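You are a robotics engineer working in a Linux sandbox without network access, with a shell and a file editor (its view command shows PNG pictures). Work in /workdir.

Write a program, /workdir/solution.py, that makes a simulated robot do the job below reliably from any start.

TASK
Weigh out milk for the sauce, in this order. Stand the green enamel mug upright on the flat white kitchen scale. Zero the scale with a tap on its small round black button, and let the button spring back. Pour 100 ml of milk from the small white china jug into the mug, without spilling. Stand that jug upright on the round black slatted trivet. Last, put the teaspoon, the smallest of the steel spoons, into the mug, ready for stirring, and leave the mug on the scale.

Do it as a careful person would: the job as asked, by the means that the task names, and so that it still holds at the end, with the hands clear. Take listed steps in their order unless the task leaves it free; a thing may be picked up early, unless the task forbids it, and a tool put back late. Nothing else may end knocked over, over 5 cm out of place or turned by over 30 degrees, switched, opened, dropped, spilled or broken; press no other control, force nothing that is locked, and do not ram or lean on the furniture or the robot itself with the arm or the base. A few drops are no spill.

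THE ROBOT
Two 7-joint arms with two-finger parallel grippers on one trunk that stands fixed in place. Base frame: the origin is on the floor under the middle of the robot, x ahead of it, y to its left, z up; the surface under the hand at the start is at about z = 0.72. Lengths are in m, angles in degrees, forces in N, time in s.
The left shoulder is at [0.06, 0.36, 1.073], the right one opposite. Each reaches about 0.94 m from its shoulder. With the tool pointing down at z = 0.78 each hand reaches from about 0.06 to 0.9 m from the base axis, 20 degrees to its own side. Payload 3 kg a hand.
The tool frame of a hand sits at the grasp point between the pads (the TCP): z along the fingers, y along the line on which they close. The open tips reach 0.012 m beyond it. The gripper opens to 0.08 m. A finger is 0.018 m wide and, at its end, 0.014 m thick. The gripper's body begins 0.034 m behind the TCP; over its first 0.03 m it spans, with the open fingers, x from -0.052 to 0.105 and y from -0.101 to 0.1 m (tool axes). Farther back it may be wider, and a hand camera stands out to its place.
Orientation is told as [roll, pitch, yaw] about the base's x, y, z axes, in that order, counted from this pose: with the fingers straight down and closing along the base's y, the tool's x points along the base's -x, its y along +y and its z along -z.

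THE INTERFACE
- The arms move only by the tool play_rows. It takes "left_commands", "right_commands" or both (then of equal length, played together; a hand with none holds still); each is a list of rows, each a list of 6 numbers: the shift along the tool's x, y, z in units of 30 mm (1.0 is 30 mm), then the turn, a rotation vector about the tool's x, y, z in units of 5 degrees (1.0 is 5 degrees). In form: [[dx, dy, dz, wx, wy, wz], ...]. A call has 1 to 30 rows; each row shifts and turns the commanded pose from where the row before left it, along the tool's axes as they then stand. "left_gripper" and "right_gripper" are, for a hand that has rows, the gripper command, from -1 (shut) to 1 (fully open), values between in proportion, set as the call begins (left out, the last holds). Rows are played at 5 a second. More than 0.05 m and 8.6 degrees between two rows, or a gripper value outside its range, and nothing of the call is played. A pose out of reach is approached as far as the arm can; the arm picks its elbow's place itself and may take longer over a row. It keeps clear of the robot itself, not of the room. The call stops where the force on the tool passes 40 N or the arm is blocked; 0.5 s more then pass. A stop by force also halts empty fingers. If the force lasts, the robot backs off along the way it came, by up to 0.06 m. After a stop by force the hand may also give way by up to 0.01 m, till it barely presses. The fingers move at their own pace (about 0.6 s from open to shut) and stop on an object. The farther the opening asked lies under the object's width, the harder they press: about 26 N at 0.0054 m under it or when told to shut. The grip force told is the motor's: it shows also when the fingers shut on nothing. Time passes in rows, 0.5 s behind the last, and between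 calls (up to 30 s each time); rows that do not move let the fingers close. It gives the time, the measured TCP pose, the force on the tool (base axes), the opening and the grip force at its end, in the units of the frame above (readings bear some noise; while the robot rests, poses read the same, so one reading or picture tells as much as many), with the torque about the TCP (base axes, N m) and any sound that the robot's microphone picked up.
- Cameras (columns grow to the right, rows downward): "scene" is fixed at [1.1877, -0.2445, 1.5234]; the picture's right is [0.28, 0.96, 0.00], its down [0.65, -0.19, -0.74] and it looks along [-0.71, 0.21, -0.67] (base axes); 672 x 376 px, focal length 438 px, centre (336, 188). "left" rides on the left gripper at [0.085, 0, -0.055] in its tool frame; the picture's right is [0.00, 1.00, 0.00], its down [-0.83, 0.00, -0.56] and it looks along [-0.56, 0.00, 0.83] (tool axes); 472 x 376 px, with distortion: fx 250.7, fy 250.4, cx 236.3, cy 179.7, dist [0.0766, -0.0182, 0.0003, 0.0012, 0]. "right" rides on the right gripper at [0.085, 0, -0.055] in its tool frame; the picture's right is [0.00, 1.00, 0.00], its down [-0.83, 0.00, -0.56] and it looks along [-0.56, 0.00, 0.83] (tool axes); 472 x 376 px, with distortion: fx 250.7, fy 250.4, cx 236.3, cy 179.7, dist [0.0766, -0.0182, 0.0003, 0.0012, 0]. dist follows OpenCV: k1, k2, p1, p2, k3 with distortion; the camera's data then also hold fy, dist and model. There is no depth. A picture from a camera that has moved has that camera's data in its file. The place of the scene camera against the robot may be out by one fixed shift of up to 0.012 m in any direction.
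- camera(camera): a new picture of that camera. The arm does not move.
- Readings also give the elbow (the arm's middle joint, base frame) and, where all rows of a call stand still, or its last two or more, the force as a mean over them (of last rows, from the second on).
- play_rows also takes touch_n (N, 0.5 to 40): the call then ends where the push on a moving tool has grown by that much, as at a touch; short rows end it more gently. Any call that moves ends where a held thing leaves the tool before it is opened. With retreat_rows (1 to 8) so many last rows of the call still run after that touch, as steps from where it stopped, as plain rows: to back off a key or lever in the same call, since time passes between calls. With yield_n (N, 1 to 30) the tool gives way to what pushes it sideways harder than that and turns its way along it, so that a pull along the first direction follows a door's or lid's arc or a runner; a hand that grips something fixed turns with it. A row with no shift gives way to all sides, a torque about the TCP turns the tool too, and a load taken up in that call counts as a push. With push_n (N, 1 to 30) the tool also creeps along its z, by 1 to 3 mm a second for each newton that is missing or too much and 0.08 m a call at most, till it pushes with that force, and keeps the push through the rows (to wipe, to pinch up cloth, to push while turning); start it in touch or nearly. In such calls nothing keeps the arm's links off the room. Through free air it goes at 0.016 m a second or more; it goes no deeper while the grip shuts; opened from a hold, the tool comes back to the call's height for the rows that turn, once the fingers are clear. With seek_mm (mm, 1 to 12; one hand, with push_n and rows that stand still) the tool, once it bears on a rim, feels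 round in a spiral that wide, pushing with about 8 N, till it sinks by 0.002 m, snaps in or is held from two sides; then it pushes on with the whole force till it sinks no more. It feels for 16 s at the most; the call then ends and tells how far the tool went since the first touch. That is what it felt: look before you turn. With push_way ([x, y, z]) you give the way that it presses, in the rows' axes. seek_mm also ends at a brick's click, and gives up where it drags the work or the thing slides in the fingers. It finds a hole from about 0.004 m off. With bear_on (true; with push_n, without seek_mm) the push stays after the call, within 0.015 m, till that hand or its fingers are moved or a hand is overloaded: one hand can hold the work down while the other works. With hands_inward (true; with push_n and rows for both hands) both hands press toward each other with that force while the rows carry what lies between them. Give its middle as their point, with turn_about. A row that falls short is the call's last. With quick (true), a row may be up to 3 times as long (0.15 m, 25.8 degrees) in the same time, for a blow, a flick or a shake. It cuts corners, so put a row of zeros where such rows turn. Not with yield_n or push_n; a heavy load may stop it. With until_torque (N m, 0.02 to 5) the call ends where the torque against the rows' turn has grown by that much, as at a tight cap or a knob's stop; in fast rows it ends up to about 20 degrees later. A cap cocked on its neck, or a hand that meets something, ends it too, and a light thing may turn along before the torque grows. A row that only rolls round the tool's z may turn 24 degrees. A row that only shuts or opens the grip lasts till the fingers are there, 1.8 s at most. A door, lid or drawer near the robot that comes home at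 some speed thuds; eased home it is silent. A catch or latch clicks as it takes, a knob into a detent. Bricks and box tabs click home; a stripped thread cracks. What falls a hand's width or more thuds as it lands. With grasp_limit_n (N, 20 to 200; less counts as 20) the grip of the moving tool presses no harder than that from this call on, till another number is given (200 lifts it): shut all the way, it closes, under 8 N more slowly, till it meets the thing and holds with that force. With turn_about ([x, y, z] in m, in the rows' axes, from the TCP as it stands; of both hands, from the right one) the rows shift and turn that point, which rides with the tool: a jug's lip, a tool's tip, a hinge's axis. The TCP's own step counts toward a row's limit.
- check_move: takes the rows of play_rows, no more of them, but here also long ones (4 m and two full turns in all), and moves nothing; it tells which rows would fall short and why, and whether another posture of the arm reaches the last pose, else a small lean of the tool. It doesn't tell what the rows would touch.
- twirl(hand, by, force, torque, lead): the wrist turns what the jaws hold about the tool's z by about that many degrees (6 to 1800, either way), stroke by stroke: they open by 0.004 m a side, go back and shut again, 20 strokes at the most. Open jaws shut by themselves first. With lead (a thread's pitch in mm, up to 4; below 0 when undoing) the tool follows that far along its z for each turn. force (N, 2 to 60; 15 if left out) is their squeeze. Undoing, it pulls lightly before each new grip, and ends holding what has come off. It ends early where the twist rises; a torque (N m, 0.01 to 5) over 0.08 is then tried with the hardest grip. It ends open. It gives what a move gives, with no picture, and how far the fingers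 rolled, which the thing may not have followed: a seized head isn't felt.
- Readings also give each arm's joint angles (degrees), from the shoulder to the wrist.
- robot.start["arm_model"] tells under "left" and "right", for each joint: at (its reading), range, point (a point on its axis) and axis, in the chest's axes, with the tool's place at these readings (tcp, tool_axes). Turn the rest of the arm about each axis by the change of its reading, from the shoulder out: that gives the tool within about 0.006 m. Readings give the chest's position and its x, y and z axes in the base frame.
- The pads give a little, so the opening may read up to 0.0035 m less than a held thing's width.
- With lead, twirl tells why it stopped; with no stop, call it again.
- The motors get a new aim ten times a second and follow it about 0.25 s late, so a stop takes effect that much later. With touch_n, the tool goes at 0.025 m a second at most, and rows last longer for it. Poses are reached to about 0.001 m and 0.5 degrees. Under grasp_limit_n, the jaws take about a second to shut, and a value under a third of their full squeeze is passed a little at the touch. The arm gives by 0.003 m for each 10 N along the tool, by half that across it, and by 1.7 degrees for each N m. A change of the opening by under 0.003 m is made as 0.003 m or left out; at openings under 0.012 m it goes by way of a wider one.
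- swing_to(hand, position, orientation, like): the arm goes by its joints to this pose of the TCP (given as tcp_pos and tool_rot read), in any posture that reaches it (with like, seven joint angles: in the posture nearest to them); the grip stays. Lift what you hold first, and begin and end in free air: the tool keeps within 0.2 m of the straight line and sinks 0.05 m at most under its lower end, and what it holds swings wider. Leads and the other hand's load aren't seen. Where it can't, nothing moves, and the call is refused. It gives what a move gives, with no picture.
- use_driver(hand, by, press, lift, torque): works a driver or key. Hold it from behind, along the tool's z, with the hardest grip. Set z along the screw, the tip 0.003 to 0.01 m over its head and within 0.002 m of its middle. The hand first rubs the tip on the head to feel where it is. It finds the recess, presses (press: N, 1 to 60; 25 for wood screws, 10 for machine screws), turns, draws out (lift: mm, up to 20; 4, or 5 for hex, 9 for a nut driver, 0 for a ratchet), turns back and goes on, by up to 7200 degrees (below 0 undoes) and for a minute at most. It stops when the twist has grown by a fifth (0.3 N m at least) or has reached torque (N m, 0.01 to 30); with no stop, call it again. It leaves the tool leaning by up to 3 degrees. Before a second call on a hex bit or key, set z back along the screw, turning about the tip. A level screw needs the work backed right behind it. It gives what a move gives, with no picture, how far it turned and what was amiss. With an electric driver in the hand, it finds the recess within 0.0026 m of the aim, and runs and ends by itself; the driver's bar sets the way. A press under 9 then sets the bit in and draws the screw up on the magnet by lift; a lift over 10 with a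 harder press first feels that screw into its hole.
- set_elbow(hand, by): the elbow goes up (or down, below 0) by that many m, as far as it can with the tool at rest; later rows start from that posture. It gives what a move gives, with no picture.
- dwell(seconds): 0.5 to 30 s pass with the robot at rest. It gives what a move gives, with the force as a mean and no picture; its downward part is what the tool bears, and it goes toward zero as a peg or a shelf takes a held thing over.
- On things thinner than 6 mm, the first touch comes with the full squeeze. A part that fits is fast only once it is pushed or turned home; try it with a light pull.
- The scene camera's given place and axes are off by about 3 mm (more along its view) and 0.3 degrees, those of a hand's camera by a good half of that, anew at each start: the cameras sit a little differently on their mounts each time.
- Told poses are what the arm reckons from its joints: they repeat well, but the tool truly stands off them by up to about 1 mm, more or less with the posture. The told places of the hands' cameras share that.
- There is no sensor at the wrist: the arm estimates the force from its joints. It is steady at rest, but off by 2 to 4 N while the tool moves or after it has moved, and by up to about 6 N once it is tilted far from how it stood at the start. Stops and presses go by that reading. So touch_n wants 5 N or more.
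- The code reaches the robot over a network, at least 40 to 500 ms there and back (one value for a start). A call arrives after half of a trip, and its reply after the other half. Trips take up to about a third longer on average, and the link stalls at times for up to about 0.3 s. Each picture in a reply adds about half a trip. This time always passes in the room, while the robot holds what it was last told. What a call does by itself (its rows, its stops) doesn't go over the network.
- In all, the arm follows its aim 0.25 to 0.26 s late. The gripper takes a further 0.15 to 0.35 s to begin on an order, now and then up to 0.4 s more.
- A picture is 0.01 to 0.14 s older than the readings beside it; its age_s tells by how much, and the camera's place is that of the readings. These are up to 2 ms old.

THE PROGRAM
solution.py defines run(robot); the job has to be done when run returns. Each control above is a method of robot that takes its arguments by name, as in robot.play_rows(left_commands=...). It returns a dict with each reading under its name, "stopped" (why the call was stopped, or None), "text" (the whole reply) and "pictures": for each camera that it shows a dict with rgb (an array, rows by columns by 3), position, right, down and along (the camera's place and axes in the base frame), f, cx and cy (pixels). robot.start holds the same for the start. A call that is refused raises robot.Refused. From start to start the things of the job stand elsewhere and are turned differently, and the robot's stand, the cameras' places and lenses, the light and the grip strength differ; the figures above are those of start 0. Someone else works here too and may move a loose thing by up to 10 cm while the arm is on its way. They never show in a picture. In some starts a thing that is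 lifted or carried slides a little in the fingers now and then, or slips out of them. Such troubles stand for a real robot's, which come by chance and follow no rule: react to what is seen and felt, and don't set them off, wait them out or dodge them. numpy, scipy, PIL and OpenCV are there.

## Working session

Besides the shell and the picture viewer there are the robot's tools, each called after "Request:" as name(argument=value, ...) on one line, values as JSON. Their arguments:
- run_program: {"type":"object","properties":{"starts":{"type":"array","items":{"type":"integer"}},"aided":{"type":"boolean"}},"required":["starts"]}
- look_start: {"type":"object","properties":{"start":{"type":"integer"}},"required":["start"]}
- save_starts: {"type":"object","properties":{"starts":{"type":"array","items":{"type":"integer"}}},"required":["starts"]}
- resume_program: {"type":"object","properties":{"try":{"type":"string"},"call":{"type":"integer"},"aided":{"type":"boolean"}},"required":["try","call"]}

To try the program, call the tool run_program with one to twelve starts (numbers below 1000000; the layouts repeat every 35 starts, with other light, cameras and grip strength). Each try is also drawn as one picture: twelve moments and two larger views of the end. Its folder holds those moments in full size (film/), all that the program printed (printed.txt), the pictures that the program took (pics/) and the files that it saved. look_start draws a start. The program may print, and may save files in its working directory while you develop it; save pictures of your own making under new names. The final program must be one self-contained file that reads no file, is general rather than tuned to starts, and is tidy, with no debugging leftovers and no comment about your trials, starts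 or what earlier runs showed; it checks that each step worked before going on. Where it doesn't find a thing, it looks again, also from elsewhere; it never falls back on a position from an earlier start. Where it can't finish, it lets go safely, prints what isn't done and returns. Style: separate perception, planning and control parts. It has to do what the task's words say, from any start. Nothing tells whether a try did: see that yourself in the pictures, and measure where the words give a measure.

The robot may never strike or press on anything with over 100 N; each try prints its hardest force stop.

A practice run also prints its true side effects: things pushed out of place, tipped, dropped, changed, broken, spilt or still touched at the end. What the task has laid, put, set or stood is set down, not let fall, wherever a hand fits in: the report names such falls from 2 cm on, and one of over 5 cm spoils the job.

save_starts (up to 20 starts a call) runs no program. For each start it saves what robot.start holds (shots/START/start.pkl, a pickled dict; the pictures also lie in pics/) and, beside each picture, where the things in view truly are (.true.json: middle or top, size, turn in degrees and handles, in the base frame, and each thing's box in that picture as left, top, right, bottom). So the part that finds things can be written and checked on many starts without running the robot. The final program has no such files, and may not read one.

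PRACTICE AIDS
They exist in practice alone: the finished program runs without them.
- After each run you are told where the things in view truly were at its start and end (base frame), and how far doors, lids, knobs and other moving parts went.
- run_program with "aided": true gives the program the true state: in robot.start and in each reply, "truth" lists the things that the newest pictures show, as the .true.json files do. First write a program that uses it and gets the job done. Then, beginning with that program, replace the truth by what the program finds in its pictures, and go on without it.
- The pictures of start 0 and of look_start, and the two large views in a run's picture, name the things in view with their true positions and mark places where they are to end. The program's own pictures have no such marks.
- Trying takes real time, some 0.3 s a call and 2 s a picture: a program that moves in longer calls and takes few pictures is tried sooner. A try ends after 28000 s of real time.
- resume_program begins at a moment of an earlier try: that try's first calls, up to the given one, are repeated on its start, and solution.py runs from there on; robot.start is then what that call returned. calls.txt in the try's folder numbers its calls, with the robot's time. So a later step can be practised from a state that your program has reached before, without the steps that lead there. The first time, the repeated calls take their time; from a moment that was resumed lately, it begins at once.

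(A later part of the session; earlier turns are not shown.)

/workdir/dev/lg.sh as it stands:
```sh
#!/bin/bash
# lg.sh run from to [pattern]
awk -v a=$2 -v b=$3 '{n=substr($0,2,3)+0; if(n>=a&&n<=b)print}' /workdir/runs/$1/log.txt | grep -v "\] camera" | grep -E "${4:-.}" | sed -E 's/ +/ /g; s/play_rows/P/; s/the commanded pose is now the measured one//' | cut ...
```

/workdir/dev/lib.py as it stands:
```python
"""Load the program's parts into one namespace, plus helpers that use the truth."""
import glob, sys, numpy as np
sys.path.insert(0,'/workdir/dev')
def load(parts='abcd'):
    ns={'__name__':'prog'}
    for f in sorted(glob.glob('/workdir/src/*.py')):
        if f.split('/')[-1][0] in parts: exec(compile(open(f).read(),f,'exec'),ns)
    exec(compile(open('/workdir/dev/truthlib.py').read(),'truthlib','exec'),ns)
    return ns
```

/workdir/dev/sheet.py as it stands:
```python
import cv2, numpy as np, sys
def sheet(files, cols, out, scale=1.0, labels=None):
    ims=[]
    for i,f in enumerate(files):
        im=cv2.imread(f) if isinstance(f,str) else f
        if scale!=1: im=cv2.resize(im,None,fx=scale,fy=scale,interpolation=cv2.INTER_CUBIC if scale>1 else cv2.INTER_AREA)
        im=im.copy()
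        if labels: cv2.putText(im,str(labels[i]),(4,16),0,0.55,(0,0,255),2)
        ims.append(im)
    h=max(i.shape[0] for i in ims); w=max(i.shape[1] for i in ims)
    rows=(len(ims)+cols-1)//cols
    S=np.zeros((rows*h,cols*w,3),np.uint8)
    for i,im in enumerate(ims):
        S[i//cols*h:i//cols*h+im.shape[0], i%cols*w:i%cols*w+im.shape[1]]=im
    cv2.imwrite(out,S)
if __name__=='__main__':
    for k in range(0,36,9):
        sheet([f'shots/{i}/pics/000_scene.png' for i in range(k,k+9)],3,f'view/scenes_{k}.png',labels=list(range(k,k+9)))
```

```bash
cd /workdir && W=260 dev/lg.sh 026_start105 212 226; grep -h "STOP" runs/026_*/log.txt runs/024_*/log.txt | grep "touch_n': 6" | sed -E 's/ +/ /g' | cut -c1-330 | head -70
```

```text
[212 436.6] SEE spoon 0.88 [ 0.4852 0.1751 0.72 0. -0. 134.6052] err [0.2 0.1 4. ] [ 0. 0. -1.4] tilt 18
[213 440.2] P left 10 {'touch_n': 8} -> [0.5057, 0.1554, 0.736, 0.0, 30.1, -45.5] w 0.0282 g 0.0 F [-0.2, -1.0, 0.0] q [32, 40, -5, 114, -7, 56, -12] 
[214 442.4] P left 4 {'left_gripper': -1.0} -> [0.5055, 0.1548, 0.7364, 0.0, 30.1, -45.2] w 0.0063 g 30.4 F [-1.3, -0.9, 0.2] q [32, 40, -5, 114, -7, 56, -12] 
[215 444.2] P left 5 {} -> [0.5052, 0.155, 0.756, 0.0, 30.1, -45.2] w 0.0063 g 30.1 F [-1.2, 0.3, -0.9] q [32, 37, -5, 114, -7, 58, -12] 
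[216 445.7] P left 2 {} -> [0.5051, 0.1554, 0.7607, 0.0, 30.1, -45.2] w 0.0063 g 30.0 F [-1.3, -1.3, -0.8] q [32, 36, -5, 115, -7, 58, -12] 
[217 449.9] P left 17 {} -> [0.528, 0.1387, 0.8377, 0.0, -38.1, -79.6] w 0.0062 g 30.0 F [-2.0, 1.0, 0.3] q [-46, 41, 62, 143, 15, 3, -89] 
[218 453.6] P left 14 {} -> [0.5282, 0.1386, 0.9307, 0.0, -38.0, -80.0] w 0.0062 g 29.7 F [-0.9, -1.7, -1.8] q [-63, 30, 82, 145, 20, 15, -86] 
[219 456.2] P left 9 {} -> [0.7865, 0.0732, 0.9307, 0.0, -38.0, -80.1] w 0.0062 g 30.3 F [-2.1, 0.7, -2.7] q [-15, 53, 43, 82, 3, 39, -72] 
[220 456.2] INPLACE mug True [0.54 0.21 0.24] err [-4.3 0.2 0. ] [ 0. 0. -3.3] tilt 0
[221 459.9] P left 22 {'touch_n': 6} -> [0.7858, 0.081, 0.899, 0.0, -38.0, -80.0] w 0.0062 g 29.5 F [-1.0, 0.5, 0.2] q [-15, 56, 43, 83, 3, 36, -74] STOP stopped in row 9 (left hand): the force on the tool changed by as much as was asked; the commanded pose no
[221 459.9] move short [ 0.0036 -0.0135 0.0637 -0. 0. 0. ]
[222 462.1] P left 7 {} -> [0.786, 0.0729, 0.9305, 0.0, -38.0, -80.1] w 0.0062 g 29.7 F [-2.2, 0.3, -0.2] q [-15, 53, 43, 82, 3, 39, -72] 
[222 462.1] PRINT Trying again: the spoon did not go into the mug.
[223 468.7] P left 27 {} -> [0.4597, 0.1715, 0.7606, 0.1, 30.0, -90.2] w 0.0062 g 30.3 F [1.3, -1.2, -2.5] q [17, 29, 14, 132, -46, 47, -20] 
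[224 470.5] P left 5 {'touch_n': 8} -> [0.4593, 0.1713, 0.7484, 0.0, 30.0, -90.2] w 0.0062 g 30.1 F [1.1, 1.6, -1.5] q [18, 31, 13, 131, -48, 46, -18] 
[225 473.7] P left 10 {'touch_n': 6} -> [0.4599, 0.1708, 0.7366, 0.0, 30.0, -90.2] w 0.0062 g 29.9 F [-1.2, -0.4, 1.1] q [18, 33, 12, 130, -49, 46, -18] STOP stopped in row 10 (left hand): the force on the tool changed by as much as was asked; the commanded po
[225 473.7] move short [ 0.0001 -0.0012 0.0007 0. 0. 0.1948]
[226 475.6] P left 4 {'left_gripper': -0.30000000000000004} -> [0.4599, 0.1708, 0.7366, 0.0, 30.0, -90.2] w 0.0282 g 0.2 F [-1.0, -0.5, 0.5] q [18, 33, 12, 130, -49, 46, -18] 
[ 31 84.5] play_rows left 16 {'touch_n': 6} -> [0.7516, 0.0754, 0.8016, 0.4, 0.0, -60.7] w 0.0034 g 30.3 F [-1.7, -2.4, 0.1] q [-2, 63, 37, 71, -39, 58, -21] STOP stopped in row 13 (left hand): the force on the tool changed by as much as was asked; the commanded pose now lies on the row's line, as far along as t
[153 309.2] play_rows left 16 {'touch_n': 6} -> [0.4602, 0.0001, 0.8068, 0.0, -0.2, 179.9] w 0.0611 g 30.1 F [0.3, 0.9, -4.2] q [-14, 43, 54, 125, -56, 42, -102] STOP stopped in row 12 (left hand): the force on the tool changed by as much as was asked; the commanded pose now lies on the row's line, as far along as t
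[175 353.7] play_rows right 16 {'touch_n': 6} -> [0.5594, -0.3556, 0.8244, -0.1, -0.3, 179.9] w 0.0609 g 30.1 F [-0.1, 0.3, -1.2] q [-36, 22, 33, 136, -26, 28, -161] STOP stopped in row 11 (right hand): the force on the tool changed by as much as was asked; the commanded pose now lies on the row's line, as far along as 
[221 459.9] play_rows left 22 {'touch_n': 6} -> [0.7858, 0.081, 0.899, 0.0, -38.0, -80.0] w 0.0062 g 29.5 F [-1.0, 0.5, 0.2] q [-15, 56, 43, 83, 3, 36, -74] STOP stopped in row 9 (left hand): the force on the tool changed by as much as was asked; the commanded pose now lies on the row's line, as far along as th
[225 473.7] play_rows left 10 {'touch_n': 6} -> [0.4599, 0.1708, 0.7366, 0.0, 30.0, -90.2] w 0.0062 g 29.9 F [-1.2, -0.4, 1.1] q [18, 33, 12, 130, -49, 46, -18] STOP stopped in row 10 (left hand): the force on the tool changed by as much as was asked; the commanded pose now lies on the row's line, as far along as t
[ 40 109.8] play_rows left 16 {'touch_n': 6} -> [0.6368, 0.0547, 0.8017, -0.4, -0.3, 179.8] w 0.0048 g 35.8 F [1.0, 0.2, 1.3] q [-5, 48, 36, 100, -39, 46, -129] STOP stopped in row 13 (left hand): the force on the tool changed by as much as was asked; the commanded pose now lies on the row's line, as far along as t
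[165 320.5] play_rows right 16 {'touch_n': 6} -> [0.3666, -0.466, 0.825, 0.2, -0.4, 139.9] w 0.0608 g 35.5 F [-0.8, -0.9, -3.7] q [-116, 14, 85, 166, -48, 20, -126] STOP stopped in row 12 (right hand): the force on the tool changed by as much as was asked; the commanded pose now lies on the row's line, as far along as 
[ 31 78.9] play_rows left 16 {'touch_n': 6} -> [0.7569, 0.1094, 0.8016, -0.4, -0.3, -150.6] w 0.0046 g 30.5 F [0.6, 0.5, 1.2] q [-6, 63, 39, 73, -41, 59, -112] STOP stopped in row 12 (left hand): the force on the tool changed by as much as was asked; the commanded pose now lies on the row's line, as far along as t
[ 83 186.9] play_rows right 16 {'touch_n': 6} -> [0.42, -0.1197, 0.8073, -0.1, -0.3, 120.0] w 0.0609 g 30.0 F [-1.1, 1.5, -3.0] q [4, 16, 25, 149, -22, 18, -71] STOP stopped in row 11 (right hand): the force on the tool changed by as much as was asked; the commanded pose now lies on the row's line, as far along as 
[110 241.3] play_rows left 16 {'touch_n': 6} -> [0.4162, -0.1206, 0.8264, -4.8, 3.6, 176.0] w 0.0607 g 30.1 F [-0.2, -1.7, -2.2] q [10, 43, 48, 112, -51, 50, -97] STOP stopped in row 13 (left hand): the force on the tool changed by as much as was asked; the commanded pose now lies on the row's line, as far along as t
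[141 293.7] play_rows left 16 {'touch_n': 6} -> [0.7017, 0.1229, 0.8016, 0.1, -0.3, -60.2] w 0.0034 g 29.4 F [0.0, -1.2, 0.3] q [-13, 54, 40, 92, -42, 50, -17] STOP stopped in row 13 (left hand): the force on the tool changed by as much as was asked; the commanded pose now lies on the row's line, as far along as t
[237 419.1] play_rows left 16 {'touch_n': 6} -> [0.4485, -0.3252, 0.8248, 0.1, -0.1, -179.7] w 0.0609 g 29.9 F [0.8, 0.3, -1.4] q [40, 72, 42, 51, -43, 69, -106] STOP stopped in row 12 (left hand): the force on the tool changed by as much as was asked; the commanded pose now lies on the row's line, as far along as t
[ 29 80.8] play_rows left 16 {'touch_n': 6} -> [0.7792, 0.0638, 0.8029, -0.4, 0.2, 74.2] w 0.003 g 44.9 F [-0.4, 0.4, 1.8] q [19, 63, 6, 59, -6, 58, 99] STOP stopped in row 12 (left hand): the force on the tool changed by as much as was asked; the commanded pose now lies on the row's line, as far along as t
[ 30 80.8] play_rows right 16 {'touch_n': 6} -> [0.6164, 0.1117, 0.8025, -0.3, -0.1, 149.6] w 0.003 g 34.0 F [-0.4, 0.3, 1.2] q [4, 69, 54, 76, -58, 63, -84] STOP stopped in row 12 (right hand): the force on the tool changed by as much as was asked; the commanded pose now lies on the row's line, as far along as 
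[155 273.2] play_rows right 16 {'touch_n': 6} -> [0.39, -0.4514, 0.8253, 0.2, 1.7, 80.4] w 0.061 g 34.3 F [-0.3, 1.7, -1.3] q [-30, 1, 13, 166, -8, 13, -89] STOP stopped in row 9 (right hand): the force on the tool changed by as much as was asked; the commanded pose now lies on the row's line, as far along as t
[177 345.7] play_rows left 10 {'touch_n': 6} -> [0.292, -0.0166, 0.7459, 15.1, 29.8, -119.8] w 0.0012 g 33.8 F [0.0, -2.2, 3.1] q [37, 33, 28, 134, -74, 50, 4] STOP stopped in row 9 (left hand): the force on the tool changed by as much as was asked; the commanded pose now lies on the row's line, as far along as th
[ 50 143.5] play_rows right 16 {'touch_n': 6} -> [0.6191, 0.1609, 0.8035, 0.5, 0.1, -30.2] w 0.0029 g 44.3 F [2.3, 0.9, 2.0] q [27, 63, 26, 65, -27, 57, 85] STOP stopped in row 12 (right hand): the force on the tool changed by as much as was asked; the commanded pose now lies on the row's line, as far along as 
[178 315.9] play_rows right 16 {'touch_n': 6} -> [0.3801, -0.248, 0.8243, 0.1, -0.3, 140.4] w 0.0608 g 43.7 F [-0.7, 2.1, -3.0] q [-77, 32, 80, 160, -68, 34, -74] STOP stopped in row 11 (right hand): the force on the tool changed by as much as was asked; the commanded pose now lies on the row's line, as far along as 
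[ 29 75.1] play_rows left 16 {'touch_n': 6} -> [0.7794, 0.0541, 0.8015, 0.1, 0.1, -90.4] w 0.0041 g 36.8 F [-0.8, -0.9, -0.1] q [13, 66, 18, 56, -19, 61, -60] STOP stopped in row 13 (left hand): the force on the tool changed by as much as was asked; the commanded pose now lies on the row's line, as far along as t
[154 270.9] play_rows left 16 {'touch_n': 6} -> [0.5003, -0.0013, 0.8068, 0.2, 0.0, -179.7] w 0.0609 g 37.0 F [0.4, 1.1, -3.8] q [14, 32, 24, 122, -24, 31, -124] STOP stopped in row 12 (left hand): the force on the tool changed by as much as was asked; the commanded pose now lies on the row's line, as far along as t
[177 311.6] play_rows right 16 {'touch_n': 6} -> [0.5082, -0.4565, 0.8249, -0.2, 0.2, 179.9] w 0.0612 g 37.3 F [-0.8, 1.8, -0.7] q [-16, 14, 3, 145, -2, 21, -191] STOP stopped in row 10 (right hand): the force on the tool changed by as much as was asked; the commanded pose now lies on the row's line, as far along as 
[ 29 80.0] play_rows left 16 {'touch_n': 6} -> [0.6649, 0.1582, 0.8053, -0.1, 20.0, 149.6] w 0.0048 g 26.1 F [1.0, -0.5, -0.4] q [-15, 41, 29, 116, -51, 12, -157] STOP stopped in row 11 (left hand): the force on the tool changed by as much as was asked; the commanded pose now lies on the row's line, as far along as t
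[ 80 206.4] play_rows left 16 {'touch_n': 6} -> [0.7215, 0.1753, 0.8023, 0.3, -0.2, 59.4] w 0.0048 g 26.2 F [2.6, 0.1, 1.4] q [-4, 48, 24, 92, -25, 45, 90] STOP stopped in row 13 (left hand): the force on the tool changed by as much as was asked; the commanded pose now lies on the row's line, as far along as t
[190 399.1] play_rows left 16 {'touch_n': 6} -> [0.4596, 0.0002, 0.8064, -0.1, -0.4, -179.7] w 0.061 g 27.2 F [1.3, -0.2, -1.6] q [-7, 37, 46, 126, -47, 36, -106] STOP stopped in row 11 (left hand): the force on the tool changed by as much as was asked; the commanded pose now lies on the row's line, as far along as t
[215 447.8] play_rows right 16 {'touch_n': 6} -> [0.4819, -0.4314, 0.8243, -0.1, 0.3, -179.7] w 0.061 g 26.6 F [-0.7, 1.0, -4.2] q [-19, 11, 9, 151, -5, 18, -187] STOP stopped in row 12 (right hand): the force on the tool changed by as much as was asked; the commanded pose now lies on the row's line, as far along as 
[286 632.2] play_rows left 10 {'touch_n': 6} -> [0.3474, 0.1366, 0.7359, -0.3, 29.8, 59.9] w 0.0053 g 27.5 F [2.2, 1.4, 2.2] q [79, 33, -42, 148, 92, 51, 13] STOP stopped in row 10 (left hand): the force on the tool changed by as much as was asked; the commanded pose now lies on the row's line, as far along as t
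[ 29 83.9] play_rows left 16 {'touch_n': 6} -> [0.6385, 0.0565, 0.8013, -0.4, -0.1, -179.8] w 0.0048 g 31.2 F [-1.0, 0.8, 1.3] q [-11, 52, 44, 99, -48, 49, -125] STOP stopped in row 13 (left hand): the force on the tool changed by as much as was asked; the commanded pose now lies on the row's line, as far along as t
[ 82 203.5] play_rows right 16 {'touch_n': 6} -> [0.3838, -0.1569, 0.8252, 0.6, 0.6, -147.3] w 0.0619 g 31.3 F [-0.5, 0.1, -2.7] q [-54, 33, 74, 154, -66, 35, -134] STOP stopped in row 12 (right hand): the force on the tool changed by as much as was asked; the commanded pose now lies on the row's line, as far along as 
[189 387.1] play_rows right 16 {'touch_n': 6} -> [0.4068, -0.5043, 0.8251, 0.0, -0.2, 140.0] w 0.061 g 30.4 F [-1.2, 1.0, -2.9] q [-108, 27, 73, 155, -60, 30, -121] STOP stopped in row 12 (right hand): the force on the tool changed by as much as was asked; the commanded pose now lies on the row's line, as far along as 
[ 31 89.2] play_rows left 16 {'touch_n': 6} -> [0.7664, 0.0594, 0.803, -0.5, 0.1, 149.6] w 0.0048 g 35.8 F [-0.1, -0.4, -0.3] q [4, 66, 32, 63, -34, 60, -173] STOP stopped in row 13 (left hand): the force on the tool changed by as much as was asked; the commanded pose now lies on the row's line, as far along as t
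[ 82 229.5] play_rows left 16 {'touch_n': 6} -> [0.7523, 0.0745, 0.8033, 0.3, 0.0, -59.7] w 0.0031 g 36.1 F [0.4, 0.5, -0.2] q [-7, 68, 47, 70, -50, 62, -16] STOP stopped in row 12 (left hand): the force on the tool changed by as much as was asked; the commanded pose now lies on the row's line, as far along as t
[124 336.1] play_rows right 16 {'touch_n': 6} -> [0.4598, -0.1213, 0.8062, 0.0, 0.0, 179.9] w 0.061 g 36.3 F [-1.1, 1.3, -5.1] q [5, 19, 22, 143, -21, 21, -134] STOP stopped in row 12 (right hand): the force on the tool changed by as much as was asked; the commanded pose now lies on the row's line, as far along as 
[218 495.2] play_rows left 16 {'touch_n': 6} -> [0.4593, 0.0002, 0.8063, 0.2, 0.1, -179.9] w 0.0609 g 35.8 F [-1.3, 1.3, -3.4] q [-14, 43, 54, 125, -56, 41, -101] STOP stopped in row 11 (left hand): the force on the tool changed by as much as was asked; the commanded pose now lies on the row's line, as far along as t
[240 542.4] play_rows right 16 {'touch_n': 6} -> [0.4514, -0.4186, 0.8248, -0.1, 0.0, 180.0] w 0.061 g 36.3 F [-1.0, -0.5, -3.3] q [-16, 7, 7, 157, -3, 16, -187] STOP stopped in row 10 (right hand): the force on the tool changed by as much as was asked; the commanded pose now lies on the row's line, as far along as 
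[ 29 74.5] play_rows left 16 {'touch_n': 6} -> [0.6762, 0.1941, 0.8015, -0.1, 0.2, -90.3] w 0.0032 g 43.2 F [1.6, 1.1, 1.7] q [-5, 40, 21, 106, -22, 38, -61] STOP stopped in row 13 (left hand): the force on the tool changed by as much as was asked; the commanded pose now lies on the row's line, as far along as t
[152 246.0] play_rows right 16 {'touch_n': 6} -> [0.3845, -0.414, 0.8251, -0.1, 0.0, 140.2] w 0.0608 g 42.4 F [-1.2, -0.7, -2.4] q [-105, 14, 83, 165, -47, 19, -117] STOP stopped in row 11 (right hand): the force on the tool changed by as much as was asked; the commanded pose now lies on the row's line, as far along as 
[ 29 82.5] play_rows left 16 {'touch_n': 6} -> [0.655, 0.2281, 0.8015, -0.4, 0.1, -30.3] w 0.0044 g 21.2 F [-1.2, -1.7, -0.3] q [11, 34, 1, 113, -1, 33, -17] STOP stopped in row 12 (left hand): the force on the tool changed by as much as was asked; the commanded pose now lies on the row's line, as far along as t
[ 74 180.3] play_rows left 16 {'touch_n': 6} -> [0.6689, 0.1752, 0.8022, -0.1, -0.1, -119.6] w 0.0044 g 21.0 F [-1.1, -0.7, -0.2] q [-8, 42, 26, 106, -28, 39, -85] STOP stopped in row 15 (left hand): the force on the tool changed by as much as was asked; the commanded pose now lies on the row's line, as far along as t
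[188 395.6] play_rows left 16 {'touch_n': 6} -> [0.3009, -0.1592, 0.8074, -0.2, 0.1, -167.2] w 0.0611 g 21.0 F [-1.5, -1.2, -3.4] q [28, 36, 36, 120, -36, 36, -78] STOP stopped in row 11 (left hand): the force on the tool changed by as much as was asked; the commanded pose now lies on the row's line, as far along as t
[ 31 79.3] play_rows left 16 {'touch_n': 6} -> [0.6675, 0.1092, 0.803, 0.0, 0.1, 150.0] w 0.0048 g 32.3 F [-0.2, -0.7, -1.7] q [-14, 51, 42, 99, -44, 48, -162] STOP stopped in row 12 (left hand): the force on the tool changed by as much as was asked; the commanded pose now lies on the row's line, as far along as t
[156 268.4] play_rows right 16 {'touch_n': 6} -> [0.3462, -0.2298, 0.8254, 0.0, 0.0, 139.8] w 0.0611 g 31.6 F [-1.0, -0.2, -4.6] q [-80, 12, 91, 168, -44, 17, -85] STOP stopped in row 11 (right hand): the force on the tool changed by as much as was asked; the commanded pose now lies on the row's line, as far along as 
[ 31 76.4] play_rows left 16 {'touch_n': 6} -> [0.708, 0.1787, 0.8023, -0.3, 0.0, -30.3] w 0.0044 g 21.1 F [0.2, 1.3, 1.7] q [-9, 47, 28, 96, -29, 44, 2] STOP stopped in row 13 (left hand): the force on the tool changed by as much as was asked; the commanded pose now lies on the row's line, as far along as t
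[157 246.7] play_rows right 16 {'touch_n': 6} -> [0.4131, -0.4757, 0.8242, 0.0, 0.4, 140.0] w 0.061 g 21.2 F [-1.0, 0.5, -2.9] q [-104, 26, 73, 156, -60, 29, -116] STOP stopped in row 11 (right hand): the force on the tool changed by as much as was asked; the commanded pose now lies on the row's line, as far along as 
[ 30 81.8] play_rows right 16 {'touch_n': 6} -> [0.6163, 0.1125, 0.8007, -0.4, 0.1, 150.1] w 0.0048 g 33.2 F [-0.4, -1.8, 1.4] q [8, 64, 46, 77, -49, 59, -87] STOP stopped in row 13 (right hand): the force on the tool changed by as much as was asked; the commanded pose now lies on the row's line, as far along as 
[159 286.6] play_rows left 16 {'touch_n': 6} -> [0.4197, 0.0417, 0.807, -0.1, -0.2, 120.2] w 0.061 g 32.8 F [1.7, 0.3, -3.0] q [-21, 37, 56, 136, -57, 36, -159] STOP stopped in row 12 (left hand): the force on the tool changed by as much as was asked; the commanded pose now lies on the row's line, as far along as t
[186 336.1] play_rows right 16 {'touch_n': 6} -> [0.3712, -0.4049, 0.8254, 0.2, 0.1, 80.0] w 0.061 g 32.7 F [0.7, -1.0, -2.9] q [-113, 11, 92, 168, -43, 17, -58] STOP stopped in row 10 (right hand): the force on the tool changed by as much as was asked; the commanded pose now lies on the row's line, as far along as 
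[ 31 78.3] play_rows left 16 {'touch_n': 6} -> [0.7069, 0.2288, 0.8015, -0.4, 0.1, -30.3] w 0.0045 g 29.7 F [0.5, 0.7, 0.0] q [10, 41, 2, 101, -1, 39, -18] STOP stopped in row 13 (left hand): the force on the tool changed by as much as was asked; the commanded pose now lies on the row's line, as far along as t
[151 262.3] play_rows left 16 {'touch_n': 6} -> [0.4611, -0.0011, 0.806, 0.2, 0.8, -180.0] w 0.061 g 29.7 F [-0.2, 1.2, -2.2] q [-19, 49, 59, 124, -64, 46, -97] STOP stopped in row 10 (left hand): the force on the tool changed by as much as was asked; the commanded pose now lies on the row's line, as far along as t
[177 307.9] play_rows right 16 {'touch_n': 6} -> [0.4019, -0.431, 0.8247, 0.0, 0.0, 179.9] w 0.061 g 29.9 F [-0.3, 2.4, -0.6] q [-103, 25, 77, 160, -61, 28, -149] STOP stopped in row 12 (right hand): the force on the tool changed by as much as was asked; the commanded pose now lies on the row's line, as far along as 
[ 31 89.2] play_rows left 16 {'touch_n': 6} -> [0.7223, 0.1622, 0.8029, -0.3, -0.3, -60.8] w 0.0029 g 25.2 F [1.0, 0.3, 1.2] q [12, 45, 6, 92, -6, 43, -41] STOP stopped in row 12 (left hand): the force on the tool changed by as much as was asked; the commanded pose now lies on the row's line, as far along as t
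[151 307.0] play_rows left 16 {'touch_n': 6} -> [0.3925, -0.293, 0.8249, -0.1, -0.3, 180.0] w 0.061 g 25.2 F [0.4, -0.3, -1.6] q [34, 60, 41, 77, -41, 59, -98] STOP stopped in row 12 (left hand): the force on the tool changed by as much as was asked; the commanded pose now lies on the row's line, as far along as t
[ 41 106.2] play_rows left 16 {'touch_n': 6} -> [0.773, 0.1232, 0.8018, -0.1, 0.5, -120.8] w 0.0033 g 36.2 F [0.3, 0.2, -1.1] q [-1, 61, 30, 70, -32, 57, -88] STOP stopped in row 13 (left hand): the force on the tool changed by as much as was asked; the commanded pose now lies on the row's line, as far along as t
[161 293.9] play_rows left 16 {'touch_n': 6} -> [0.4201, -0.0001, 0.807, -0.1, 0.1, -179.8] w 0.0612 g 36.1 F [1.3, 0.7, -3.6] q [-8, 35, 49, 131, -50, 35, -100] STOP stopped in row 11 (left hand): the force on the tool changed by as much as was asked; the commanded pose now lies on the row's line, as far along as t
[183 332.0] play_rows right 22 {'touch_n': 6} -> [0.5359, -0.3524, 0.8469, 0.0, 0.0, 179.9] w 0.0616 g 35.7 F [0.1, 0.9, -3.9] q [-32, 15, 31, 142, -17, 27, -167] STOP stopped in row 4 (right hand): the force on the tool changed by as much as was asked; the commanded pose now lies on the row's line, as far along as t
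[211 385.1] play_rows left 21 {'touch_n': 6} -> [0.7399, 0.1425, 0.8361, -0.1, -37.8, 0.1] w 0.0064 g 36.3 F [1.7, 1.1, -3.2] q [19, 42, -7, 101, -78, 4, 92] STOP stopped in row 21 (left hand): the force on the tool changed by as much as was asked; the commanded pose now lies on the row's line, as far along as t
[ 31 83.3] play_rows left 16 {'touch_n': 6} -> [0.6581, 0.2281, 0.802, -0.4, 0.0, -30.5] w 0.0046 g 35.6 F [-1.0, -0.8, 1.7] q [13, 34, 0, 113, 1, 33, -19] STOP stopped in row 12 (left hand): the force on the tool changed by as much as was asked; the commanded pose now lies on the row's line, as far along as t
[158 285.2] play_rows right 16 {'touch_n': 6} -> [0.2988, -0.0006, 0.8072, -0.2, -0.3, -179.8] w 0.0609 g 34.5 F [-0.6, 1.1, -1.7] q [-19, 41, 66, 144, -68, 40, -78] STOP stopped in row 11 (right hand): the force on the tool changed by as much as was asked; the commanded pose now lies on the row's line, as far along as 
[182 329.9] play_rows left 16 {'touch_n': 6} -> [0.316, -0.2302, 0.824, -0.2, -0.1, -179.7] w 0.0609 g 35.1 F [-0.6, -0.5, -1.6] q [13, 64, 65, 101, -66, 63, -78] STOP stopped in row 11 (left hand): the force on the tool changed by as much as was asked; the commanded pose now lies on the row's line, as far along as t
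[ 38 103.5] play_rows left 16 {'touch_n': 6} -> [0.6562, 0.129, 0.8023, -0.4, -0.2, -30.0] w 0.0043 g 25.6 F [-0.4, 0.4, 1.7] q [10, 39, 12, 106, -12, 36, -2] STOP stopped in row 11 (left hand): the force on the tool changed by as much as was asked; the commanded pose now lies on the row's line, as far along as t
[163 311.8] play_rows right 16 {'touch_n': 6} -> [0.3651, -0.4668, 0.8239, -0.2, 0.1, 140.2] w 0.0608 g 25.1 F [0.2, 1.1, -2.8] q [-50, -1, 31, 170, 4, 11, -162] STOP stopped in row 11 (right hand): the force on the tool changed by as much as was asked; the commanded pose now lies on the row's line, as far along as 
[ 32 80.7] play_rows right 16 {'touch_n': 6} -> [0.6172, 0.1595, 0.8029, -0.2, 0.0, 149.4] w 0.0029 g 20.1 F [-1.7, -0.6, -1.3] q [16, 70, 46, 64, -48, 64, -88] STOP stopped in row 11 (right hand): the force on the tool changed by as much as was asked; the commanded pose now lies on the row's line, as far along as 
[ 86 181.6] play_rows right 16 {'touch_n': 6} -> [0.3421, -0.0424, 0.8243, 0.2, -0.3, 123.2] w 0.0619 g 19.8 F [0.2, -1.0, -3.3] q [-32, 38, 70, 146, -65, 40, -31] STOP stopped in row 12 (right hand): the force on the tool changed by as much as was asked; the commanded pose now lies on the row's line, as far along as 
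[189 308.2] play_rows right 16 {'touch_n': 6} -> [0.4083, -0.2718, 0.825, 0.1, 0.2, 79.7] w 0.061 g 20.1 F [-0.8, 0.0, -3.7] q [-75, 26, 76, 158, -60, 29, -23] STOP stopped in row 11 (right hand): the force on the tool changed by as much as was asked; the commanded pose now lies on the row's line, as far along as 
[ 31 81.4] play_rows left 16 {'touch_n': 6} -> [0.6565, 0.179, 0.8025, -0.3, -0.3, -30.0] w 0.0042 g 33.5 F [-0.6, -1.1, 0.7] q [-1, 38, 18, 110, -19, 36, -1] STOP stopped in row 12 (left hand): the force on the tool changed by as much as was asked; the commanded pose now lies on the row's line, as far along as t
[150 280.9] play_rows left 16 {'touch_n': 6} -> [0.301, -0.0001, 0.8065, 0.1, 0.1, -120.2] w 0.061 g 33.3 F [-0.9, -0.7, -2.9] q [14, 19, 36, 148, -34, 20, -40] STOP stopped in row 11 (left hand): the force on the tool changed by as much as was asked; the commanded pose now lies on the row's line, as far along as t
[173 322.7] play_rows right 16 {'touch_n': 6} -> [0.3845, -0.3069, 0.8249, -0.2, 0.0, 180.0] w 0.061 g 32.8 F [0.3, 0.3, -4.0] q [-86, 15, 82, 165, -49, 20, -137] STOP stopped in row 11 (right hand): the force on the tool changed by as much as was asked; the commanded pose now lies on the row's line, as far along as 
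[ 33 86.5] play_rows left 16 {'touch_n': 6} -> [0.6741, 0.145, 0.8015, -0.4, 0.3, -90.1] w 0.0029 g 32.5 F [-0.6, 1.6, -0.8] q [-16, 49, 39, 101, -41, 46, -46] STOP stopped in row 13 (left hand): the force on the tool changed by as much as was asked; the commanded pose now lies on the row's line, as far along as t
[ 78 175.8] play_rows left 16 {'touch_n': 6} -> [0.6746, 0.1461, 0.802, -0.3, 0.1, -89.8] w 0.0029 g 32.7 F [0.0, 0.2, -0.2] q [-7, 44, 29, 102, -30, 42, -52] STOP stopped in row 13 (left hand): the force on the tool changed by as much as was asked; the commanded pose now lies on the row's line, as far along as t
[200 347.6] play_rows right 16 {'touch_n': 6} -> [0.3593, -0.3381, 0.8244, -0.2, 0.0, -140.3] w 0.0608 g 32.8 F [-1.8, 0.3, -3.0] q [-109, 11, 100, 171, -43, 15, -186] STOP stopped in row 11 (right hand): the force on the tool changed by as much as was asked; the commanded pose now lies on the row's line, as far along as 
[ 59 184.1] play_rows left 16 {'touch_n': 6} -> [0.5987, 0.1956, 0.8026, 0.3, -0.2, -89.9] w 0.0046 g 20.9 F [-0.3, -2.5, 0.0] q [1, 30, 15, 124, -16, 28, -62] STOP stopped in row 12 (left hand): the force on the tool changed by as much as was asked; the commanded pose now lies on the row's line, as far along as t
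```

```bash
cd /workdir/dev && export OMP_NUM_THREADS=1 && python runlib.py 2 026_start105:220mh,212s 026_start120:308s,318s
```

```text
(no output)
```

View /workdir/view/a.png

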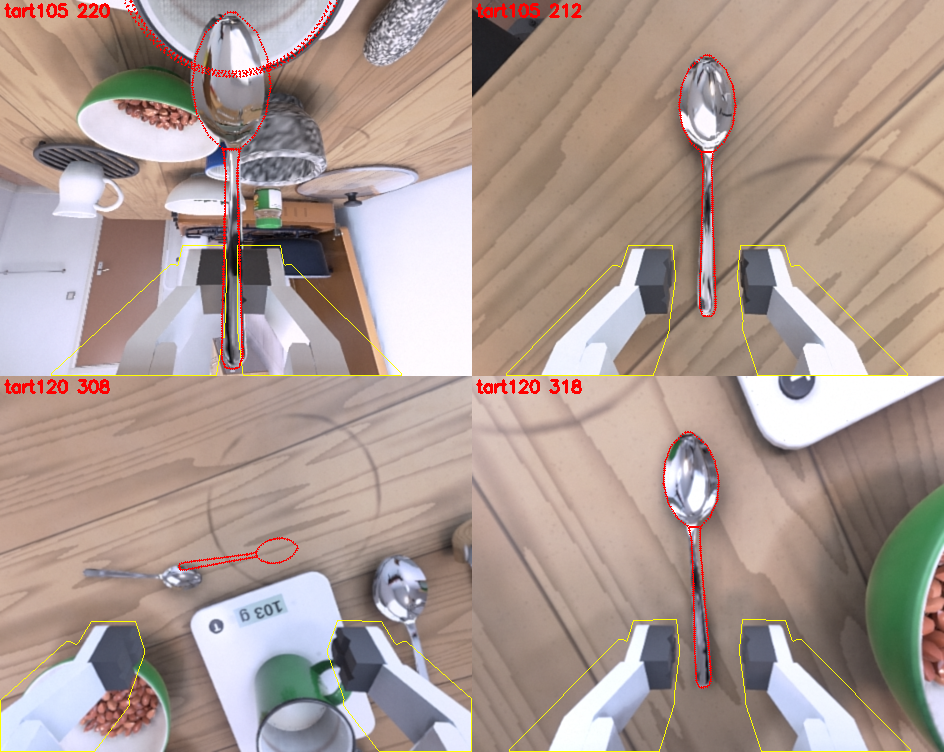

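```bash
cd /workdir && cat dev/x_drop.py; ls runs | grep 025; for r in runs/025_*; do echo $r; grep -E "PRINT|SEE spoon" $r/log.txt | sed -E 's/ +/ /g' | cut -c1-150 | tail -8; done
```

```text
# ---- test of the recovery: let the spoon go on the last part of its way
Job.ENOUGH = -10
_initx = Job.__init__
def _initx2(self, robot):
    _initx(self, robot)
    for k in ("zero the scale", "stand the jug on the trivet", "see that all is in place"):
        del self.steps[k]
    _S["drops"] = 0
    _S["rng"] = np.random.default_rng(int(abs(robot.start["left_tcp_pos"][0] * 1e4) + robot.start["pictures"]["left"]["f"] * 100))
Job.__init__ = _initx2
Job.ATTEMPTS = 7
_ml = Worker.move_load
def _move_load(self, *poses, **k):
    if self.load.kind == "spoon" and len(poses) > 5 and _S["drops"] < 3 and abs(compose(poses[-1], invert(self.load.hold))[4]) > 40:
        _S["drops"] += 1
        n = int(_S["rng"].choice([6, 7, 8, 9, 10]))
        self.rig.move(self.load.side, *poses[:n], speed=0.08, spin=35, flowing=True)
        self.rig.set_opening(self.load.side, 0.016); self.rig.wait(1.0); self.rig.set_opening(self.load.side, 0)
        r = self.rig._call("camera", camera=self.load.side)
        print("drop at", n, compose(poses[n - 1], invert(self.load.hold)).round(3), [(t["centre"], t["yaw"], t["tilt"]) for t in r["truth"] if t["name"] == "teaspoon"])
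        poses = poses[n - 1:]
    return _ml(self, *poses, **k)
Worker.move_load = _move_load
Worker.STATIONS = Worker.STATIONS[:3]
025_start72
025_start73
025_start78
025_start79
025_start83
025_start90
025_start96
025_start97
runs/025_start72
[150 393.8] PRINT Trying again: the spoon slipped out.
[153 399.1] SEE spoon 0.39 [ 0.8981 0.1406 0.72 0. -0. 110.8033] err [138.1 14.6 -17. ] [ 0. 0. -40.2] tilt 60
[157 408.7] SEE spoon 0.4 [ 0.8942 0.1453 0.72 0. -0. 111.6303] err [134.2 19.3 -17. ] [ 0. 0. -39.4] tilt 60
[161 417.7] SEE spoon 0.44 [ 0.8903 0.14 0.72 0. -0. 106.9154] err [130.3 14. -17. ] [ 0. 0. -44.1] tilt 60
[171 439.7] SEE spoon 0.37 [ 0.4098 -0.3443 0.738 0. -0. 135.8877] err [-350.2 -470.3 1. ] [ 0. 0. -15.1] tilt 60
[177 456.2] SEE spoon 0.41 [ 0.4038 -0.3632 0.738 0. -0. 133.6189] err [-356.2 -489.2 1. ] [ 0. 0. -17.4] tilt 60
[183 472.7] SEE spoon 0.42 [ 0.4105 -0.3444 0.738 0. -0. 135.1231] err [-349.5 -470.4 1. ] [ 0. 0. -15.9] tilt 60
[183 472.7] PRINT Stopped: cannot find the spoon. Not done: put the teaspoon into the mug.
runs/025_start73
[209 556.4] SEE spoon 0.46 [ 0.8886 0.2025 0.72 0. -0. -174.2459] err [168.6 81.5 4. ] [ 0. 0. 82.8] tilt 12
[209 556.4] PRINT Trying again: the spoon is not in view.
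[213 565.2] SEE spoon 0.52 [ 0.7286 0.1232 0.72 0. -0. 112.778 ] err [8.6 2.2 4. ] [0. 0. 9.8] tilt 12
[222 607.9] SEE spoon 0.53 [ 0.7216 0.1211 0.72 0. -0. 104.321 ] err [1.6 0.1 4. ] [0. 0. 1.3] tilt 12
[224 611.0] SEE spoon 0.6 [ 0.7231 0.1216 0.72 0. -0. 105.9007] err [3.1 0.6 4. ] [0. 0. 2.9] tilt 12
[240 640.1] SEE spoon 0.82 [ 0.5027 -0.0021 0.72 0. -0. -102.7677] err [-1.3 -1.1 1. ] [ 0. 0. -0.8] tilt 5
[240 640.1] PRINT Trying again: the spoon is not where it was.
[240 640.1] PRINT Stopped: it went wrong too often. Not done: put the teaspoon into the mug.
runs/025_start78
[ 78 177.6] PRINT Trying again: the spoon slipped out.
[ 81 181.6] SEE spoon 0.38 [ 0.9192 0.0663 0.738 0. -0. 103.4282] err [188.2 52.3 22. ] [ 0. 0. -76.6] tilt 12
[ 85 190.6] SEE spoon 0.26 [ 0.8236 0.1158 0.72 0. -0. -106.4889] err [ 92.6 101.8 4. ] [ 0. 0. 73.5] tilt 12
[ 89 201.7] SEE spoon 0.5 [ 0.9144 0.1945 0.72 0. -0. 175.334 ] err [183.4 180.5 4. ] [ 0. 0. -4.7] tilt 12
[ 99 222.6] SEE spoon 0.45 [ 0.4755 -0.4446 0.738 0. -0. 119.9275] err [-255.5 -458.6 22. ] [ 0. 0. -60.1] tilt 12
[105 239.1] SEE spoon 0.52 [ 0.5346 -0.4605 0.738 0. -0. -61.5672] err [-196.4 -474.5 22. ] [ 0. 0. 118.4] tilt 12
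[111 255.2] SEE spoon 0.46 [ 0.4786 -0.449 0.738 0. -0. 119.6906] err [-252.4 -463. 22. ] [ 0. 0. -60.3] tilt 12
[111 255.2] PRINT Stopped: cannot find the spoon. Not done: put the teaspoon into the mug.
runs/025_start79
[ 74 154.0] PRINT Trying again: the spoon slipped out.
[ 77 157.8] SEE spoon 0.42 [ 0.9032 0.013 0.72 0. -0. -88.4263] err [195.2 61. 4. ] [ 0. 0. 170.6] tilt 16
[ 81 164.4] SEE spoon 0.44 [ 0.9038 0.0214 0.72 0. -0. -88.4138] err [195.8 69.4 4. ] [ 0. 0. 170.6] tilt 16
[ 85 171.6] SEE spoon 0.44 [ 0.8925 0.0382 0.72 0. -0. 106.9519] err [184.5 86.2 4. ] [0. 0. 6.] tilt 16
[ 95 189.9] SEE spoon 0.4 [ 0.4509 -0.3334 0.738 0. -0. -81.4098] err [-257.1 -285.4 22. ] [ 0. 0. 177.6] tilt 16
[101 204.2] SEE spoon 0.45 [ 0.4472 -0.3242 0.738 0. -0. 102.7286] err [-260.8 -276.2 22. ] [0. 0. 1.7] tilt 16
[107 218.1] SEE spoon 0.47 [ 0.3489 -0.3114 0.738 0. -0. 96.1419] err [-359.1 -263.4 22. ] [ 0. 0. -4.9] tilt 16
[107 218.1] PRINT Stopped: cannot find the spoon. Not done: put the teaspoon into the mug.
runs/025_start83
[ 84 205.8] PRINT Trying again: the spoon slipped out.
[ 87 210.6] SEE spoon 0.44 [ 0.7892 0.1428 0.72 0. -0. 111.5124] err [193.2 81.8 2. ] [0. 0. 7.5] tilt 10
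[ 91 217.5] SEE spoon 0.42 [ 0.7926 0.1237 0.72 0. -0. -88.5994] err [196.6 62.7 2. ] [ 0. 0. 167.4] tilt 10
[ 95 226.0] SEE spoon 0.4 [ 0.7914 0.1181 0.72 0. -0. -88.3089] err [195.4 57.1 2. ] [ 0. 0. 167.7] tilt 10
[105 244.6] SEE spoon 0.45 [ 0.7912 0.1461 0.72 0. -0. 112.921 ] err [195.2 85.1 2. ] [0. 0. 8.9] tilt 10
[111 259.2] SEE spoon 0.46 [ 0.7899 0.1449 0.72 0. -0. 111.1202] err [193.9 83.9 2. ] [0. 0. 7.1] tilt 10
[117 274.1] SEE spoon 0.44 [ 0.7493 0.4036 0.72 0. -0. -1.6536] err [153.3 342.6 2. ] [ 0. 0. -105.7] tilt 10
[117 274.1] PRINT Stopped: cannot find the spoon. Not done: put the teaspoon into the mug.
runs/025_start90
[219 493.0] SEE spoon 0.42 [ 0.8039 0.2589 0.72 0. -0. -15.5366] err [-36.1 189.9 -18. ] [ 0. 0. -135.5] tilt 61
[223 502.2] SEE spoon 0.42 [ 0.9447 0.089 0.72 0. -0. 108.5659] err [104.7 20. -18. ] [ 0. 0. -11.4] tilt 61
[233 521.5] SEE spoon 0.43 [ 0.818 0.3487 0.72 0. -0. 0.3437] err [-22. 279.7 -18. ] [ 0. 0. -119.7] tilt 61
[239 536.9] SEE spoon 0.54 [ 0.7962 0.3482 0.72 0. -0. 0.8868] err [-43.8 279.2 -18. ] [ 0. 0. -119.1] tilt 61
[245 552.5] SEE spoon 0.54 [ 0.7962 0.3482 0.72 0. -0. 0.8868] err [-43.8 279.2 -18. ] [ 0. 0. -119.1] tilt 61
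[252 600.0] SEE spoon 0.38 [ 0.803 0.2443 0.72 0. -0. 5.9853] err [-37. 175.3 -18. ] [ 0. 0. -114.] tilt 61
[252 600.0] PRINT Trying again: the spoon is not in view.
[252 600.0] PRINT Stopped: it went wrong too often. Not done: put the teaspoon into the mug.
runs/025_start96
[ 72 156.0] PRINT Trying again: the spoon slipped out.
[ 75 161.8] SEE spoon 0.45 [ 0.7896 0.143 0.72 0. -0. 109.1553] err [136.6 13. -16. ] [ 0. 0. -26.8] tilt 55
[ 79 169.1] SEE spoon 0.41 [ 0.7932 0.1233 0.72 0. -0. -87.8605] err [140.2 -6.7 -16. ] [ 0. 0. 136.1] tilt 55
[ 83 177.8] SEE spoon 0.41 [ 0.7705 0.1396 0.72 0. -0. 87.7607] err [117.5 9.6 -16. ] [ 0. 0. -48.2] tilt 55
[ 93 197.0] SEE spoon 0.45 [ 0.328 -0.3106 0.738 0. -0. -89.0838] err [-325. -440.6 2. ] [ 0. 0. 134.9] tilt 55
[ 99 211.9] SEE spoon 0.46 [ 0.4308 -0.3349 0.738 0. -0. -87.634 ] err [-222.2 -464.9 2. ] [ 0. 0. 136.4] tilt 55
[105 226.5] SEE spoon 0.47 [ 0.4305 -0.3354 0.738 0. -0. -87.4965] err [-222.5 -465.4 2. ] [ 0. 0. 136.5] tilt 55
[105 226.5] PRINT Stopped: cannot find the spoon. Not done: put the teaspoon into the mug.
runs/025_start97
[138 322.6] PRINT Trying again: the fingers missed the spoon.
[146 359.9] SEE spoon 0.8 [ 0.7134 0.0504 0.72 0. -0. 143.7063] err [0.4 0.4 3. ] [0. 0. 1.7] tilt 13
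[148 362.0] SEE spoon 0.73 [ 0.7132 0.0508 0.72 0. -0. 143.7378] err [0.2 0.8 3. ] [0. 0. 1.7] tilt 13
[151 368.7] PRINT Trying again: the fingers missed the spoon.
[160 402.9] SEE spoon 0.72 [ 0.7132 0.0475 0.72 0. -0. 143.7593] err [ 0.2 -2.5 3. ] [0. 0. 1.8] tilt 13
[162 405.9] SEE spoon 0.68 [ 0.7148 0.0469 0.72 0. -0. 143.3017] err [ 1.8 -3.1 3. ] [0. 0. 1.3] tilt 13
[165 414.1] PRINT Trying again: the fingers missed the spoon.
[165 414.1] PRINT Stopped: it went wrong too often. Not done: put the teaspoon into the mug.
```

```bash
cd /workdir/dev && export OMP_NUM_THREADS=1 && python runlib.py 3 025_start73:213 025_start78:81,85 025_start79:77 025_start83:87 025_start97:146
```

```text
(no output)
```

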